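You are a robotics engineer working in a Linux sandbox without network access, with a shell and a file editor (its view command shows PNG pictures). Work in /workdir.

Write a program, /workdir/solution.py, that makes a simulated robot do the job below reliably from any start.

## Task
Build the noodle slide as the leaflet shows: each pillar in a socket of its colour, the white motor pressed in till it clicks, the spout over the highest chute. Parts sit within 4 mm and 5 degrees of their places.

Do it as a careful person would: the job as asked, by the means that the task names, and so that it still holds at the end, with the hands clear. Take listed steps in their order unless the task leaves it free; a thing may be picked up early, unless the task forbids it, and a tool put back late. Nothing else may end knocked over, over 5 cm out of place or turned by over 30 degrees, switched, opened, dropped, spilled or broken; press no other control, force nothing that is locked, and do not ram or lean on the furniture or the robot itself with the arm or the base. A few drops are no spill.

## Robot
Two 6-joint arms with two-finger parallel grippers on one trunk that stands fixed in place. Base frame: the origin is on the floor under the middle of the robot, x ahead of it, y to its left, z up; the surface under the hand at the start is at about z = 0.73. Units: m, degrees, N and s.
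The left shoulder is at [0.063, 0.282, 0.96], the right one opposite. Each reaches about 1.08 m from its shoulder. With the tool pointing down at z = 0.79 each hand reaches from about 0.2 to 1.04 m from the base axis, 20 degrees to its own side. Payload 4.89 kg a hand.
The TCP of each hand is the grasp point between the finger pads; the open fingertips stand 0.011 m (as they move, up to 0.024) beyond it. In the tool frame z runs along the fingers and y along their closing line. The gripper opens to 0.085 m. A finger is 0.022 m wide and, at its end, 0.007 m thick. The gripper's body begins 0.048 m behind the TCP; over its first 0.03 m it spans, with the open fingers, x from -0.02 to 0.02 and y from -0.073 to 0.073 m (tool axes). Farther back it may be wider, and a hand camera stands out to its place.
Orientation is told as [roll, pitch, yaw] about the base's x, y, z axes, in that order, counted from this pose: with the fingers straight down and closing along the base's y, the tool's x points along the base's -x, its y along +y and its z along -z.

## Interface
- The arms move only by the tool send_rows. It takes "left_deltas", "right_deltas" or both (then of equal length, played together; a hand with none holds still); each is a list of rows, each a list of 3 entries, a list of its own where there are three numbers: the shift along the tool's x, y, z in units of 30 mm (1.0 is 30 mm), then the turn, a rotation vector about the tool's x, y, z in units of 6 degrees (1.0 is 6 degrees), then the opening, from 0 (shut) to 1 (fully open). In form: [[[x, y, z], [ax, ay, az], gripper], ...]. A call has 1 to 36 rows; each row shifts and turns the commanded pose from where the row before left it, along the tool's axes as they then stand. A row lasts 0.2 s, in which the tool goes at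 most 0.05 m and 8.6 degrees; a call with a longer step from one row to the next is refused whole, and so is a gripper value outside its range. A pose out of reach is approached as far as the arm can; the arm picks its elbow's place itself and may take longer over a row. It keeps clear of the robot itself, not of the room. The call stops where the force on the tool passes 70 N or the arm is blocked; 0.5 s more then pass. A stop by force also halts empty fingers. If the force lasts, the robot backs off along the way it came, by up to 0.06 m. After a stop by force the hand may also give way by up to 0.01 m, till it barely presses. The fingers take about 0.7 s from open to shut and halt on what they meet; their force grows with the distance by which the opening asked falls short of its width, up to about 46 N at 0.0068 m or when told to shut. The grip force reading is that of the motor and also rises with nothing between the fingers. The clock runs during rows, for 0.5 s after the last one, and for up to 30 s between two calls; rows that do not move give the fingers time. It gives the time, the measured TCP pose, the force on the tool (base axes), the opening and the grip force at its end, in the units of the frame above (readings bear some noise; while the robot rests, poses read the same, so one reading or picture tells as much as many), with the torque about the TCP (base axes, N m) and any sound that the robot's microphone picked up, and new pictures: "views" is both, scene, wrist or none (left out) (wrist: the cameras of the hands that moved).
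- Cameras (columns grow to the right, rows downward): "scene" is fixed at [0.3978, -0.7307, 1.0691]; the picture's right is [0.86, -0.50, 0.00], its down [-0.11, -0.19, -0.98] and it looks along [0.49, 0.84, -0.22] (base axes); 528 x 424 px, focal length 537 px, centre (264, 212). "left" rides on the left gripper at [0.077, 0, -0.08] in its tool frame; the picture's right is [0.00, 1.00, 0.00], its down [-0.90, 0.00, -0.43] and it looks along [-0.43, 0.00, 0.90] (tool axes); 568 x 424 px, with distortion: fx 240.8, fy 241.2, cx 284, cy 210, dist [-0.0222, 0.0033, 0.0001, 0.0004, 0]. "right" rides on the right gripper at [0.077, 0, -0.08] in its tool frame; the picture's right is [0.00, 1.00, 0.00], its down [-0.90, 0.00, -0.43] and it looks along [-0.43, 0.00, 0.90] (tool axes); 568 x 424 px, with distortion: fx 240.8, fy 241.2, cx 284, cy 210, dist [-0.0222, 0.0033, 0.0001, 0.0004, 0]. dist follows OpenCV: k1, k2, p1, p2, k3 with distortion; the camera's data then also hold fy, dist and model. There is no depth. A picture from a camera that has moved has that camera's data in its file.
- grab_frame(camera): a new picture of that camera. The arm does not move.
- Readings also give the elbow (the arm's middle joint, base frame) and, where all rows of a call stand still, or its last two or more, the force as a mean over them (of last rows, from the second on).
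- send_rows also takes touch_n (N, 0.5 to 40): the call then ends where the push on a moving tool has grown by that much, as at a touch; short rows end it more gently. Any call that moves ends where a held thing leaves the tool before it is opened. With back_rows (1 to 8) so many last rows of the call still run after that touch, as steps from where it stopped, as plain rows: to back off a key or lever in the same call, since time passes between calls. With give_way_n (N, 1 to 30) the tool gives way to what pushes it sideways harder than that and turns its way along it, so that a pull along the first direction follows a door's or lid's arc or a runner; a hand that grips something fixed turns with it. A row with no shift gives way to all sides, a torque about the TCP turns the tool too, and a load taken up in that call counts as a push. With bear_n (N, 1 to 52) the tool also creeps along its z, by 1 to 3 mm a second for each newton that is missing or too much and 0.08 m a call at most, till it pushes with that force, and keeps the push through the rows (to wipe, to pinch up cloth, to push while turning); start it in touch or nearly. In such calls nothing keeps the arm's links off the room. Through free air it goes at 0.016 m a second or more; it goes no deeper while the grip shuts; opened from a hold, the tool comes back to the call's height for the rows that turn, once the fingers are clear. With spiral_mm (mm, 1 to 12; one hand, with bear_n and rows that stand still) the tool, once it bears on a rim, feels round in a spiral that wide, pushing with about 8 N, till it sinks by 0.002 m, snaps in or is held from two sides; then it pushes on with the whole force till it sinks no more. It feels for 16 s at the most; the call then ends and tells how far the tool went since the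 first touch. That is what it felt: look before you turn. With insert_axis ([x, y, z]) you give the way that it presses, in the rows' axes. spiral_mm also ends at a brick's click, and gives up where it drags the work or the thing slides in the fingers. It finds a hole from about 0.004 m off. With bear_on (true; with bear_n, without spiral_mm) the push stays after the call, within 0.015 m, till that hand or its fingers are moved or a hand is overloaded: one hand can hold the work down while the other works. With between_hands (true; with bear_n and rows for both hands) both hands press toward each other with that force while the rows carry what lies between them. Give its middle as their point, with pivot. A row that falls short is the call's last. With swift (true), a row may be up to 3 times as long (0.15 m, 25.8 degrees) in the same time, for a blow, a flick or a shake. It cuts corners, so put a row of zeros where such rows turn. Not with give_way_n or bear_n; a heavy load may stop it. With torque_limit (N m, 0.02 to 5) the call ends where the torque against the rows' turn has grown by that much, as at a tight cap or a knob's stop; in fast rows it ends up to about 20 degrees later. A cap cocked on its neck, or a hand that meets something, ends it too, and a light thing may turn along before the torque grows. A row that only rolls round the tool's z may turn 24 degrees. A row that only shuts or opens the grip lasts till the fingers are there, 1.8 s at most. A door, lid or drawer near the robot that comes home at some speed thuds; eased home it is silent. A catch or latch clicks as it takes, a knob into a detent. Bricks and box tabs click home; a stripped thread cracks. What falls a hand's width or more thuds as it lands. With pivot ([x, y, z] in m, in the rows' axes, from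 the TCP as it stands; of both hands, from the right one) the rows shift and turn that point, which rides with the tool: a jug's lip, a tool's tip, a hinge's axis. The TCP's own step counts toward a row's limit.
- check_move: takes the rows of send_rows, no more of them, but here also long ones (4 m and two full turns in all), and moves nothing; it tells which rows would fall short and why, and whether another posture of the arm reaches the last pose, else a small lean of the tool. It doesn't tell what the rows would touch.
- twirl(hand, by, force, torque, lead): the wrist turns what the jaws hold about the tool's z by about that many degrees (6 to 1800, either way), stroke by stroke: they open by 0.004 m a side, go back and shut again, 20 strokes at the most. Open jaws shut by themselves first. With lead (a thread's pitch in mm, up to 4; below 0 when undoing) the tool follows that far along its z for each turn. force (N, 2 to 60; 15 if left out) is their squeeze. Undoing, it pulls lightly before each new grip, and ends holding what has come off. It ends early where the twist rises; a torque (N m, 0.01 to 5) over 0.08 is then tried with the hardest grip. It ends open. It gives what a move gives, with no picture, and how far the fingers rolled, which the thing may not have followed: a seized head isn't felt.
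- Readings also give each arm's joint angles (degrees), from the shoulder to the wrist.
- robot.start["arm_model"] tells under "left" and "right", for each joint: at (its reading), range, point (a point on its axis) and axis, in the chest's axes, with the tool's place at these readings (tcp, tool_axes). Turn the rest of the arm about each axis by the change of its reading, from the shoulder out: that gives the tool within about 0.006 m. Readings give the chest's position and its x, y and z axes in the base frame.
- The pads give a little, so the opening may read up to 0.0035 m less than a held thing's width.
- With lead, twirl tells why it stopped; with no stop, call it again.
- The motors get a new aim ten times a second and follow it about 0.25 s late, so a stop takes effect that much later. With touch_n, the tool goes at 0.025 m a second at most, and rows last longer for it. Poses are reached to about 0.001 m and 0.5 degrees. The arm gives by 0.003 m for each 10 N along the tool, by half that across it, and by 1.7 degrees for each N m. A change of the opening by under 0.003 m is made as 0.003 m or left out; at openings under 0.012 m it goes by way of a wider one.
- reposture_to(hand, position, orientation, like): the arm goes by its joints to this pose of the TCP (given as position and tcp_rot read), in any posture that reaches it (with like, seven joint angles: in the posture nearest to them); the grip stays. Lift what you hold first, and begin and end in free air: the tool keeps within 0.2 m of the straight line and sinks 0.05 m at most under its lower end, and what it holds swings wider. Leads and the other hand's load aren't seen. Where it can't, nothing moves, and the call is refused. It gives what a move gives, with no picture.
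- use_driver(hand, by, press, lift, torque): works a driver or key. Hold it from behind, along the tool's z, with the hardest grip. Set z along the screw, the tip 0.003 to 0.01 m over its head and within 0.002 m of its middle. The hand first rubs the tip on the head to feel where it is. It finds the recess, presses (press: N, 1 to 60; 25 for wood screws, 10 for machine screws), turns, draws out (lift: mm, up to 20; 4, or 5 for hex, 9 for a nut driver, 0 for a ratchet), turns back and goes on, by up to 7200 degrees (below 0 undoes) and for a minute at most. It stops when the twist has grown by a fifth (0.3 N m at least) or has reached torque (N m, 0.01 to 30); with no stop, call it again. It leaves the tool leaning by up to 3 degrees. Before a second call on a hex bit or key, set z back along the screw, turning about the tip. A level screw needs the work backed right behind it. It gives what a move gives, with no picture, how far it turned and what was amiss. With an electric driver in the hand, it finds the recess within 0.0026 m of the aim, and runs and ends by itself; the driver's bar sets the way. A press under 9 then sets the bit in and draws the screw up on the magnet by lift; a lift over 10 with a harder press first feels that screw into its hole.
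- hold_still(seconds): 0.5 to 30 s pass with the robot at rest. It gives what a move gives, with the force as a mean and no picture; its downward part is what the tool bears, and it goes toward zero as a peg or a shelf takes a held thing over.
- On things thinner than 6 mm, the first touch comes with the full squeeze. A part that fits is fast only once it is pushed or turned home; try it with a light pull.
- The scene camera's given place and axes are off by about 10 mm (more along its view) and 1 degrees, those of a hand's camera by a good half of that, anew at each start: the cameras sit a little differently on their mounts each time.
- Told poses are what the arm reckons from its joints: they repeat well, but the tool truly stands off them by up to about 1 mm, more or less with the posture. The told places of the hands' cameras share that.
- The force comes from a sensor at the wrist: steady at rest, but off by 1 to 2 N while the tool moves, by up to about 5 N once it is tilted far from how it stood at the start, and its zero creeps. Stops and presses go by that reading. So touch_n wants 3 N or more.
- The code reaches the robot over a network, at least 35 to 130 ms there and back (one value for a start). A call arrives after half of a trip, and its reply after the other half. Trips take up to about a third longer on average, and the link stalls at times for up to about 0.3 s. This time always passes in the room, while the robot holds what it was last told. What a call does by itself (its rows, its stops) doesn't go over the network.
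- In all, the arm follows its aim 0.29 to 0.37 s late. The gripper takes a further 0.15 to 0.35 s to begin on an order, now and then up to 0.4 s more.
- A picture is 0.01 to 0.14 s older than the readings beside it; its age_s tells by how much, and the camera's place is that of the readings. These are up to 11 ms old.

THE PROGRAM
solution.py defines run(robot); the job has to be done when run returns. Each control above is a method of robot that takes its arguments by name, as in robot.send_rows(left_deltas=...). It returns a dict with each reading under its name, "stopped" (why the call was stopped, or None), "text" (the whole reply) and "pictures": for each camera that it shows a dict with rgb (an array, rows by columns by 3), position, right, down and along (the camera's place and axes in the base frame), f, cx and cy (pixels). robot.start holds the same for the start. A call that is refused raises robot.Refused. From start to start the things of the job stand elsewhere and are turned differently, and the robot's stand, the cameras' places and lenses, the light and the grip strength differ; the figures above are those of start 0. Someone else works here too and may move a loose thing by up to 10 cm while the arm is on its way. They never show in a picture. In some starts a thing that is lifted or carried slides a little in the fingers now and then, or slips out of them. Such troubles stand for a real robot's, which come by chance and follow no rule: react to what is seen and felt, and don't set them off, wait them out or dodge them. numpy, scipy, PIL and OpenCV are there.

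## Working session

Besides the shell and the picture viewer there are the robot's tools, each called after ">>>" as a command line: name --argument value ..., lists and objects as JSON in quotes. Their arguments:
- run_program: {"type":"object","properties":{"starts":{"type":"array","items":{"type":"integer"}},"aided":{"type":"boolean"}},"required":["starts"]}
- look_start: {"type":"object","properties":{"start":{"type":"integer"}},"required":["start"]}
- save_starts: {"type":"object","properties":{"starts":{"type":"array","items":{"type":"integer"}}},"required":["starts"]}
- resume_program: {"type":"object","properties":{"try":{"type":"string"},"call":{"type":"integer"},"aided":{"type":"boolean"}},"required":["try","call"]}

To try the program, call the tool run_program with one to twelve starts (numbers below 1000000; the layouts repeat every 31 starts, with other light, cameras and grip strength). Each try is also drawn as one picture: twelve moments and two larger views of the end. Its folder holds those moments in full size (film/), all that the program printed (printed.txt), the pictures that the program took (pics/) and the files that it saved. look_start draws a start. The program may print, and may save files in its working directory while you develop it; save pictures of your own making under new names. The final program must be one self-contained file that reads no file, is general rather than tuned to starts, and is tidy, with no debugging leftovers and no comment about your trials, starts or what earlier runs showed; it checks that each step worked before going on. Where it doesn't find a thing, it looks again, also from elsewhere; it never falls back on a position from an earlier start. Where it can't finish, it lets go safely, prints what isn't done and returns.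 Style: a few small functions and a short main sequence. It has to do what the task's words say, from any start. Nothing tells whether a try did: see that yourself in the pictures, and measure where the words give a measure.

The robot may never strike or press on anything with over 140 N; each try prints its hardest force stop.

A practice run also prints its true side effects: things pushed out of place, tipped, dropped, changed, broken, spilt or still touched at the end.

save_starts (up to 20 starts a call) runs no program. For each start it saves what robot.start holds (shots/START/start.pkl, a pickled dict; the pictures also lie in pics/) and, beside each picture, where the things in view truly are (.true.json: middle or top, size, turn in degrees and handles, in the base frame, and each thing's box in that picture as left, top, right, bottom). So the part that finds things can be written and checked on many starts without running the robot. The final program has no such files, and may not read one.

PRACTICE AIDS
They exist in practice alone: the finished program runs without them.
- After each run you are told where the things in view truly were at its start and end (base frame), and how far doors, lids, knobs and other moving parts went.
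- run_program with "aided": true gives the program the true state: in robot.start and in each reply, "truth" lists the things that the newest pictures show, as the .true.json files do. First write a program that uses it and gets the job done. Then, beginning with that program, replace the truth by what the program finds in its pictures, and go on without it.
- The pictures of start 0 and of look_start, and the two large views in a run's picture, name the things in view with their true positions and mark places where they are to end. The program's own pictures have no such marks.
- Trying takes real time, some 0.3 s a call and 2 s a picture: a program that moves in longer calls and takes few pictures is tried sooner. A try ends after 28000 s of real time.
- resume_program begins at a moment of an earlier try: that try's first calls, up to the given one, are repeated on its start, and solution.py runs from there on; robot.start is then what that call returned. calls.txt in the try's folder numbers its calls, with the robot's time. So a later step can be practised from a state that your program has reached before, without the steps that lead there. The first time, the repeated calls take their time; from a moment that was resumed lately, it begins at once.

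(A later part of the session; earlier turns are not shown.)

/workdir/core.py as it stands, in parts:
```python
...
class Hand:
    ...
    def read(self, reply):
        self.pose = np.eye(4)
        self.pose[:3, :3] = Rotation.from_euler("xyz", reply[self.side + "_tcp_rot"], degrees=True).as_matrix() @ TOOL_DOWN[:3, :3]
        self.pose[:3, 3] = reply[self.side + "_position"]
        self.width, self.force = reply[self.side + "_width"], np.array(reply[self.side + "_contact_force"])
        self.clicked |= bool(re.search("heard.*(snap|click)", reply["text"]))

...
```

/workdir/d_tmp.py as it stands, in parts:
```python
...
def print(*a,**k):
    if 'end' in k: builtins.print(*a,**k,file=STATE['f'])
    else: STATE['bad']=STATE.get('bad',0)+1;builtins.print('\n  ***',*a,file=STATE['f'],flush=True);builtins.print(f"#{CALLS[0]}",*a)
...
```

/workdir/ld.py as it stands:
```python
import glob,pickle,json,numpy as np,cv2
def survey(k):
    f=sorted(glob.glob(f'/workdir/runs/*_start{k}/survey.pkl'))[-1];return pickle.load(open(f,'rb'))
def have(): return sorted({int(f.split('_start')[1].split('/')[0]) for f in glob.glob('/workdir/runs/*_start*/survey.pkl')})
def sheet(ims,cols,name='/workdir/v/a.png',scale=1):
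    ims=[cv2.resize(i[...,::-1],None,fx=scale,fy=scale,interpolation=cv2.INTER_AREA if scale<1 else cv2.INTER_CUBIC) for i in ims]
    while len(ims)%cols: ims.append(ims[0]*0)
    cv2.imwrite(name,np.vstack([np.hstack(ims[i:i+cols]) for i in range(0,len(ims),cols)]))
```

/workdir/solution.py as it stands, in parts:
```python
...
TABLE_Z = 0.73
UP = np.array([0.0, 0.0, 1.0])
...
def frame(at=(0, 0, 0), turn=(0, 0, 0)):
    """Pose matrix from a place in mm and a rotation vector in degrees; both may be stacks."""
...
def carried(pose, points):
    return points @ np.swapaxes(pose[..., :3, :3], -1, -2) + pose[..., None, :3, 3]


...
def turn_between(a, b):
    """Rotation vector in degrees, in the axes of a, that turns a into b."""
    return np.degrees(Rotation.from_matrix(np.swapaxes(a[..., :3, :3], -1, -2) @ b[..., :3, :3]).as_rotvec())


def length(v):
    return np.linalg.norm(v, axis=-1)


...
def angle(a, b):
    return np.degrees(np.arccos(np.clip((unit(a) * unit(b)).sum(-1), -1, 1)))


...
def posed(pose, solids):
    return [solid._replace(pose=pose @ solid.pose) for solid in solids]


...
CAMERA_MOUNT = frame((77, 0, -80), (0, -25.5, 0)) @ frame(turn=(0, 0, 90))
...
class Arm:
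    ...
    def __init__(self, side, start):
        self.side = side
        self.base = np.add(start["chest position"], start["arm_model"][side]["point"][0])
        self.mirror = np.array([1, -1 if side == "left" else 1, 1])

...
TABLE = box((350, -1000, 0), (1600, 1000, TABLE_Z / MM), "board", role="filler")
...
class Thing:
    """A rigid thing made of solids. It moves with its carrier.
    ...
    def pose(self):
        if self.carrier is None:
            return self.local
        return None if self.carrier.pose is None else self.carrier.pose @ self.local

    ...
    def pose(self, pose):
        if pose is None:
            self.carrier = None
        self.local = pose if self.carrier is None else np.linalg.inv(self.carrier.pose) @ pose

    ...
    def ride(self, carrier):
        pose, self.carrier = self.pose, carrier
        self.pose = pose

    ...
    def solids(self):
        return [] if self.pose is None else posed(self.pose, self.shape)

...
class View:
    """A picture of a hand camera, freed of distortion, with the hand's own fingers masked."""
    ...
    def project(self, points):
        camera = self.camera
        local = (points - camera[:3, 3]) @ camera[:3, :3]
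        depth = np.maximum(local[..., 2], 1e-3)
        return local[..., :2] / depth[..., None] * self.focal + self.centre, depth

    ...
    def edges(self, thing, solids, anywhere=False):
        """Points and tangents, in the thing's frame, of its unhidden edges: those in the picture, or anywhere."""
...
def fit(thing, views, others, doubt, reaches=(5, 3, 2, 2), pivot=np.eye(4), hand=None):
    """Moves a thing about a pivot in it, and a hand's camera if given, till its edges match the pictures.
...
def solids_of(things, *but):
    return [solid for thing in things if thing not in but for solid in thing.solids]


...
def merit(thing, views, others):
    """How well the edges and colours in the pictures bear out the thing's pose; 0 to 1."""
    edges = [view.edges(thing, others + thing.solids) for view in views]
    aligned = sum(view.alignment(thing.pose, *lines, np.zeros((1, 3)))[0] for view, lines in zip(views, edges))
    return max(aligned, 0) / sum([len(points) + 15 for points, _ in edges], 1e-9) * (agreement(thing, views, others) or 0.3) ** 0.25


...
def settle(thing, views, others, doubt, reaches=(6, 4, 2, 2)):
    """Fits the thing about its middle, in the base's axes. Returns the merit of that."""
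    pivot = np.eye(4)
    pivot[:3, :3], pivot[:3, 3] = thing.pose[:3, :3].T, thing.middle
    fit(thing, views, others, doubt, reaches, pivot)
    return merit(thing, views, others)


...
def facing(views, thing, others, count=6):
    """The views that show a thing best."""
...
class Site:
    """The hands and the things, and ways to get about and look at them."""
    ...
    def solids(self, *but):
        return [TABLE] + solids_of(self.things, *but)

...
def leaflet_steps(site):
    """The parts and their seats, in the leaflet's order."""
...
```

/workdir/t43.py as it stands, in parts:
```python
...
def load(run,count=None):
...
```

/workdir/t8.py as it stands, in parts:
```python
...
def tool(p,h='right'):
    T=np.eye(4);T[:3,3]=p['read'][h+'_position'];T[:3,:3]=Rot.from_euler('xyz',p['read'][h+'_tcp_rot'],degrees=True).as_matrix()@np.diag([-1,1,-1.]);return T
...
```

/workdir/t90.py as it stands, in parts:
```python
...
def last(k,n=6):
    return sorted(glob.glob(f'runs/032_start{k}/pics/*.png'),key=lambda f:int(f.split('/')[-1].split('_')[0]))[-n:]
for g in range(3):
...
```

```bash
cd /workdir && cat > t91.py <<'E'
"""motor, spout, black pillar and dish against their nominal places on the tub, from the last pictures of clean runs"""
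import sys,glob,json,pickle,numpy as np,cv2
from solution import *
from ld import sheet
np.set_printoptions(precision=1,suppress=True,linewidth=200)
T={301:(.701,.143,-91),304:(.675,.02,103),307:(.788,.159,-87),310:(.783,.184,6),313:(.67,-.039,-93),316:(.676,.037,-95),319:(.755,.065,-179),322:(.833,.133,-86),325:(.67,.11,-90)}
class Rob:
    class Refused(Exception): pass
r=Rob();r.start=pickle.load(open('shots/1/start.pkl','rb'))
def one(k):
    s=Site(r);steps=leaflet_steps(s)
    x,y,a=T[k];s.tub.pose=frame((x*1e3,y*1e3,TABLE_Z*1e3),(0,0,a))
    for p,seat in steps: p.pose=seat.pose;p.ride(s.tub)
    F=sorted(glob.glob(f'runs/032_start{k}/pics/*.png'),key=lambda f:int(f.split('/')[-1].split('_')[0]))
    F=[f for f in F if 'scene' not in f]
    def view(f):
        p=json.load(open(f[:-4]+'.json'));p['rgb']=cv2.imread(f)[...,::-1].copy();h=s.hands['left' in f]
        C=np.eye(4);C[:3,:3]=Rotation.from_matrix(np.array([p['right'],p['down'],p['along']]).T).as_matrix();C[:3,3]=p['position']
        h.pose=C@np.linalg.inv(CAMERA_MOUNT);h.width=.085
        return View(p,h)
    for f in F[:18]: view(f)
    V=[view(f) for f in F[-6:]];W=[view(f) for f in F[-40:-6]]
    ref=[s.tub]+[p for p,_ in steps if p.name not in('spout','dish','motor') and p not in s.kit['black']]
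    whole=Thing('whole',[q for t in ref for q in posed(np.linalg.inv(s.tub.pose)@t.pose,t.shape)]);whole.pose=s.tub.pose.copy()
    rest=[TABLE]+solids_of([p for p,_ in steps if p not in ref])
    for reach in ((12,8,6,4),(6,4,2,2),(3,2,2,2)):
        for h in s.hands:
            vs=[v for v in V if v.hand is h]
            if vs: m=fit(whole,vs,rest,(.6,.6,.3,0,0,.3),reach,hand=h)
    s.tub.pose=whole.pose;out=[f'{k} ref {m:.2f}'];ims=[]
    for name in ('motor','spout','black','dish'):
        t=s.kit[name][0];nom=t.pose.copy();others=s.solids(t)
        pool=V+([v for v in W if any(u.hand is v.hand for u in V)] if name in('spout','motor') else [])
        if name=='spout':
            pool=[v for v in pool if merit(t,[v],others)>.1 or v in V]
        vs=facing(pool,t,others,6)
        m=settle(t,vs,others,(4,4,4,3,3,5));d=(t.centre-carried(nom,t.middle)[0])*1e3
        tilt=angle(t.pose[:3,2],UP) if name!='spout' else length(turn_between(nom,t.pose))
        out.append(f'{name} {length(d):.1f}mm {tilt:.1f}deg m{m:.2f} n{len(vs)}')
        t.pose=nom
        if name=='spout':
            for v in (vs+vs+vs)[:3]:
                c=v.project(t.centre)[0];half=.07*240/v.project(t.centre)[1];n=210;kk=n/2/half;A=np.array([[kk,0,n/2-kk*c[0]],[0,kk,n/2-kk*c[1]]])
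                im=cv2.warpAffine(np.clip(v.rgb*(105./np.median(v.rgb[v.open>0])),0,255).astype(np.uint8),A,(n,n),flags=cv2.INTER_CUBIC)
                for q in v.project(carried(t.pose,v.edges(t,s.solids())[0]))[0]*kk+A[:,2]: cv2.circle(im,(int(q[0]*8),int(q[1]*8)),6,(255,0,255),-1,cv2.LINE_AA,3)
                cv2.putText(im,str(k),(3,15),0,.5,(255,255,0),1);ims.append(im)
    print(*out,sep=' | ',flush=True);return ims
from multiprocessing import Pool
with Pool(3) as P: I=P.map(one,list(T))
sheet([i for g in I for i in g],9)
E
timeout 500 python t91.py
```

```text
307 ref 0.73 | motor 0.3mm 0.6deg m0.60 n6 | spout 0.7mm 1.5deg m0.30 n6 | black 0.7mm 0.2deg m0.49 n6 | dish 1.4mm 1.3deg m0.57 n6
301 ref 0.63 | motor 1.1mm 0.4deg m0.59 n6 | spout 0.9mm 0.6deg m0.27 n6 | black 0.6mm 0.2deg m0.42 n6 | dish 0.9mm 0.4deg m0.60 n6
304 ref 0.59 | motor 1.2mm 0.8deg m0.57 n6 | spout 1.2mm 0.9deg m0.26 n6 | black 0.6mm 0.4deg m0.35 n6 | dish 1.7mm 0.2deg m0.54 n6
310 ref 0.66 | motor 1.0mm 0.1deg m0.53 n6 | spout 0.2mm 0.7deg m0.23 n6 | black 0.1mm 0.2deg m0.52 n6 | dish 0.6mm 0.4deg m0.66 n6
316 ref 0.30 | motor 3.4mm 1.2deg m0.41 n6 | spout 1.4mm 0.3deg m0.22 n6 | black 1.3mm 0.9deg m0.15 n6 | dish 0.4mm 0.1deg m0.38 n6
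313 ref 0.70 | motor 2.3mm 1.3deg m0.44 n6 | spout 2.2mm 1.7deg m0.27 n6 | black 1.0mm 0.2deg m0.44 n6 | dish 2.2mm 1.2deg m0.62 n6
319 ref 0.71 | motor 1.8mm 1.4deg m0.36 n6 | spout 1.1mm 2.0deg m0.26 n6 | black 1.1mm 0.1deg m0.29 n6 | dish 0.9mm 0.4deg m0.54 n6
322 ref 0.67 | motor 1.9mm 1.6deg m0.62 n6 | spout 1.0mm 0.6deg m0.32 n6 | black 0.4mm 0.2deg m0.49 n6 | dish 1.0mm 0.5deg m0.62 n6
325 ref 0.70 | motor 1.7mm 0.3deg m0.59 n6 | spout 1.2mm 0.5deg m0.29 n6 | black 0.8mm 0.4deg m0.45 n6 | dish 1.4mm 0.1deg m0.66 n6
```

View /workdir/v/a.png

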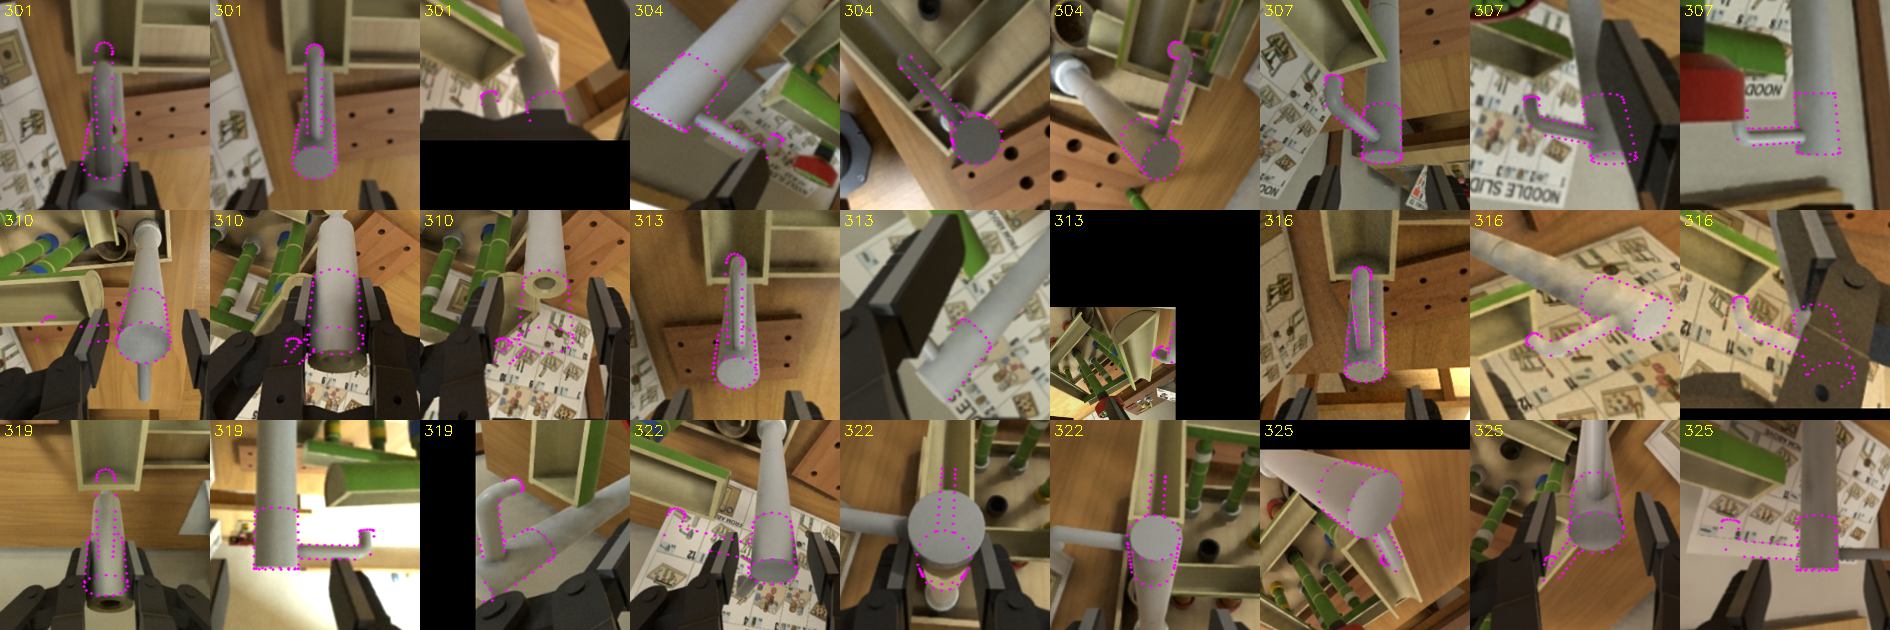

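```bash
cd /workdir && python - <<'E'
import cv2,glob,numpy as np
ims=[]
for k in (301,304,307,310,313,316,319,322,325,328):
    i=cv2.imread(glob.glob(f'runs/032_start{k}/film/11_*')[0])[:,70:570].copy();cv2.putText(i,str(k),(5,25),0,.8,(0,255,255),2);ims.append(i)
ims+= [ims[0]*0]*2
cv2.imwrite('v/b.png',np.vstack([np.hstack(ims[i:i+4]) for i in range(0,12,4)]))
E
cat runs/032_start328/printed.txt; wc -c runs/032_start*/printed.txt; cmp solution.py runs/032_start325/solution.py && echo identical; grep -nE "open\(|pickle|truth|imwrite|imread|np\.load" solution.py
```

```text
blue pillar: the left hand did not arrive: stopped in row 25 (left hand): the held thing left the tool; the commanded pose is now the measured one
spout: the right hand did not arrive: stopped in row 6 (right hand): the held thing left the tool; the commanded pose is now the measured one
spout: it is not where it was
Stopped, as the spout could not be placed. Not built in: spout, black pillar, dish.
  0 runs/032_start301/printed.txt
  0 runs/032_start304/printed.txt
  0 runs/032_start307/printed.txt
  0 runs/032_start310/printed.txt
  0 runs/032_start313/printed.txt
  0 runs/032_start316/printed.txt
  0 runs/032_start319/printed.txt
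  0 runs/032_start322/printed.txt
  0 runs/032_start325/printed.txt
403 runs/032_start328/printed.txt
403 total
identical
```

View /workdir/v/b.png

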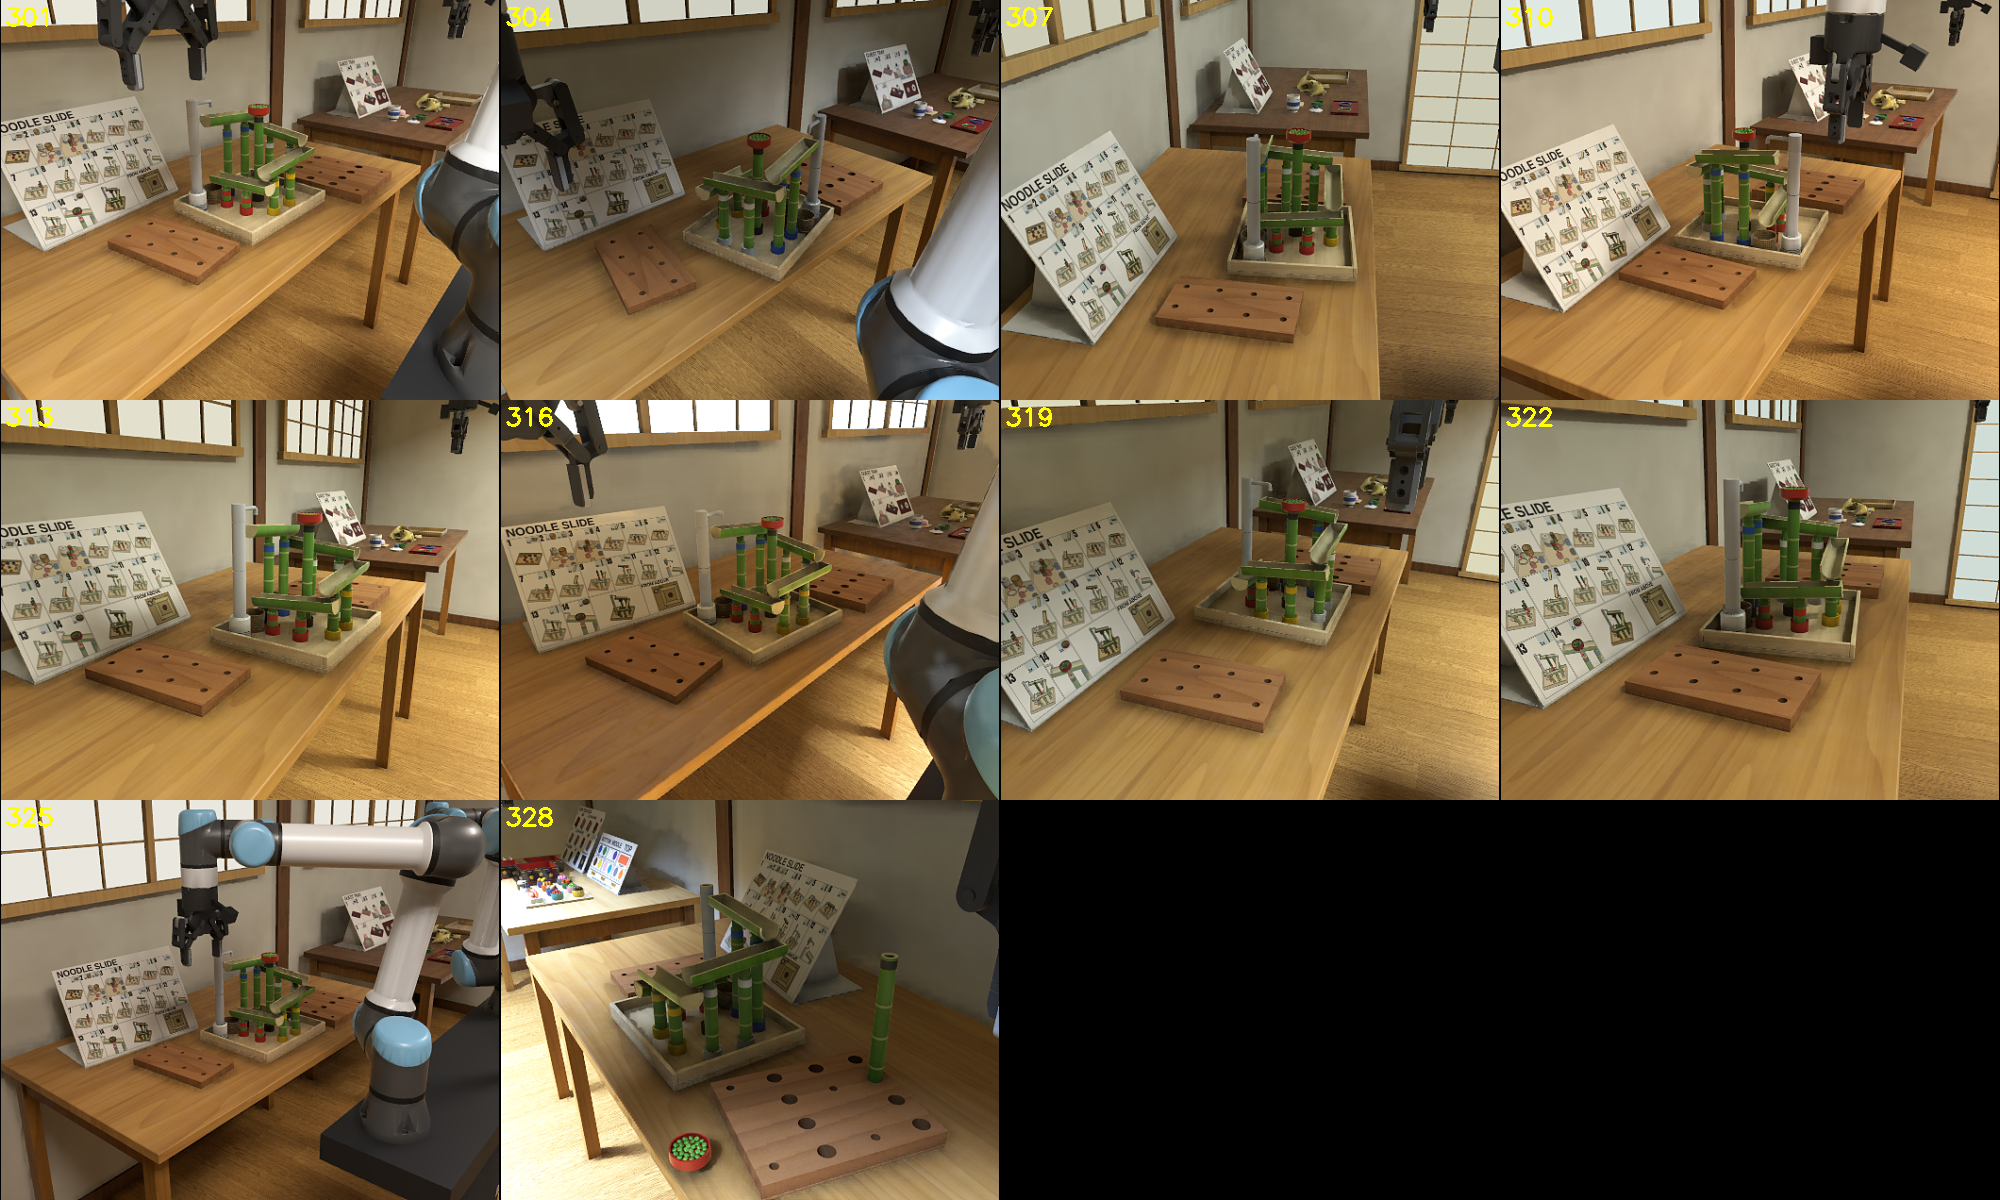

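```bash
cd /workdir && python - <<'E'
s=open('t91.py').read()
s=s.replace("""        if name=='spout':
            pool=[v for v in pool if merit(t,[v],others)>.1 or v in V]
""","""        if name=='spout':
            A_=W+V;near=[i for i,v in enumerate(W) if length(v.tool[:3,3]-carried(t.pose,.022*UP)[0])<.09]
            pool=A_[near[-1]:];out.append(f'[{len(pool)} pics, first at {length(pool[0].tool[:3,3]-carried(t.pose,.022*UP)[0])*1e3:.0f}mm]')
            pool=[v for v in pool if len(v.edges(t,s.solids())[0])>25]
""").replace("(4,4,4,3,3,5)","(4,4,4,3,3,8)")
open('t92.py','w').write(s)
E
timeout 500 python t92.py | sed -E 's/motor[^|]*\| //; s/\| black.*//'
```

```text
304 ref 0.59 | [17 pics, first at 69mm] | spout 0.8mm 1.4deg m0.26 n4 
307 ref 0.73 | [17 pics, first at 73mm] | spout 0.7mm 1.6deg m0.17 n6 
301 ref 0.63 | [17 pics, first at 72mm] | spout 0.8mm 0.8deg m0.30 n5 
310 ref 0.66 | [17 pics, first at 74mm] | spout 1.5mm 1.6deg m0.46 n2 
313 ref 0.70 | [17 pics, first at 71mm] | spout 2.6mm 0.7deg m0.59 n1 
316 ref 0.30 | [17 pics, first at 76mm] | spout 1.4mm 0.3deg m0.22 n6 
319 ref 0.71 | [17 pics, first at 72mm] | spout 1.6mm 1.3deg m0.32 n4 
322 ref 0.67 | [17 pics, first at 72mm] | spout 1.0mm 0.6deg m0.30 n4 
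325 ref 0.70 | [18 pics, first at 75mm] | spout 0.9mm 0.6deg m0.37 n5 
```

View /workdir/v/a.png

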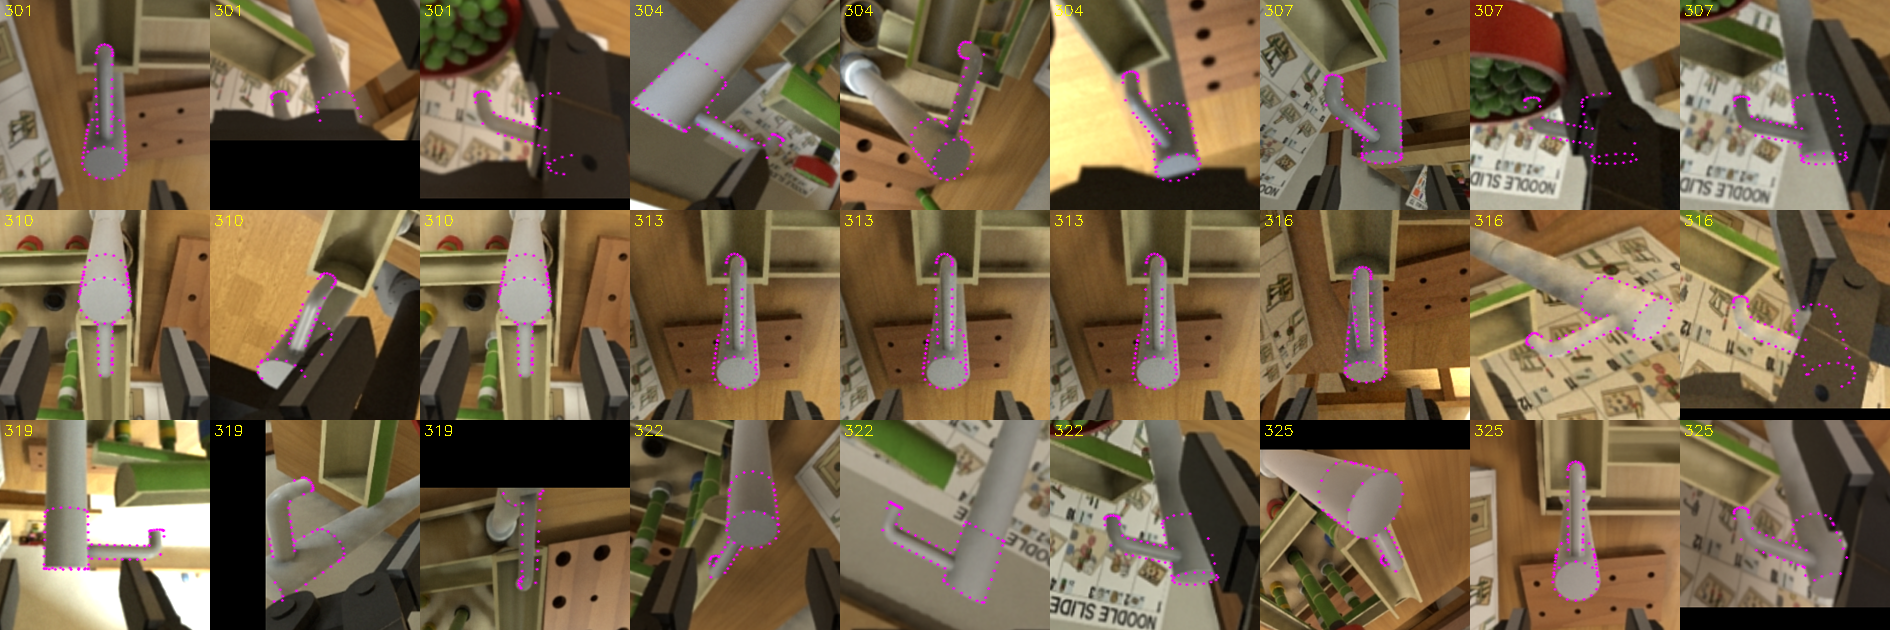

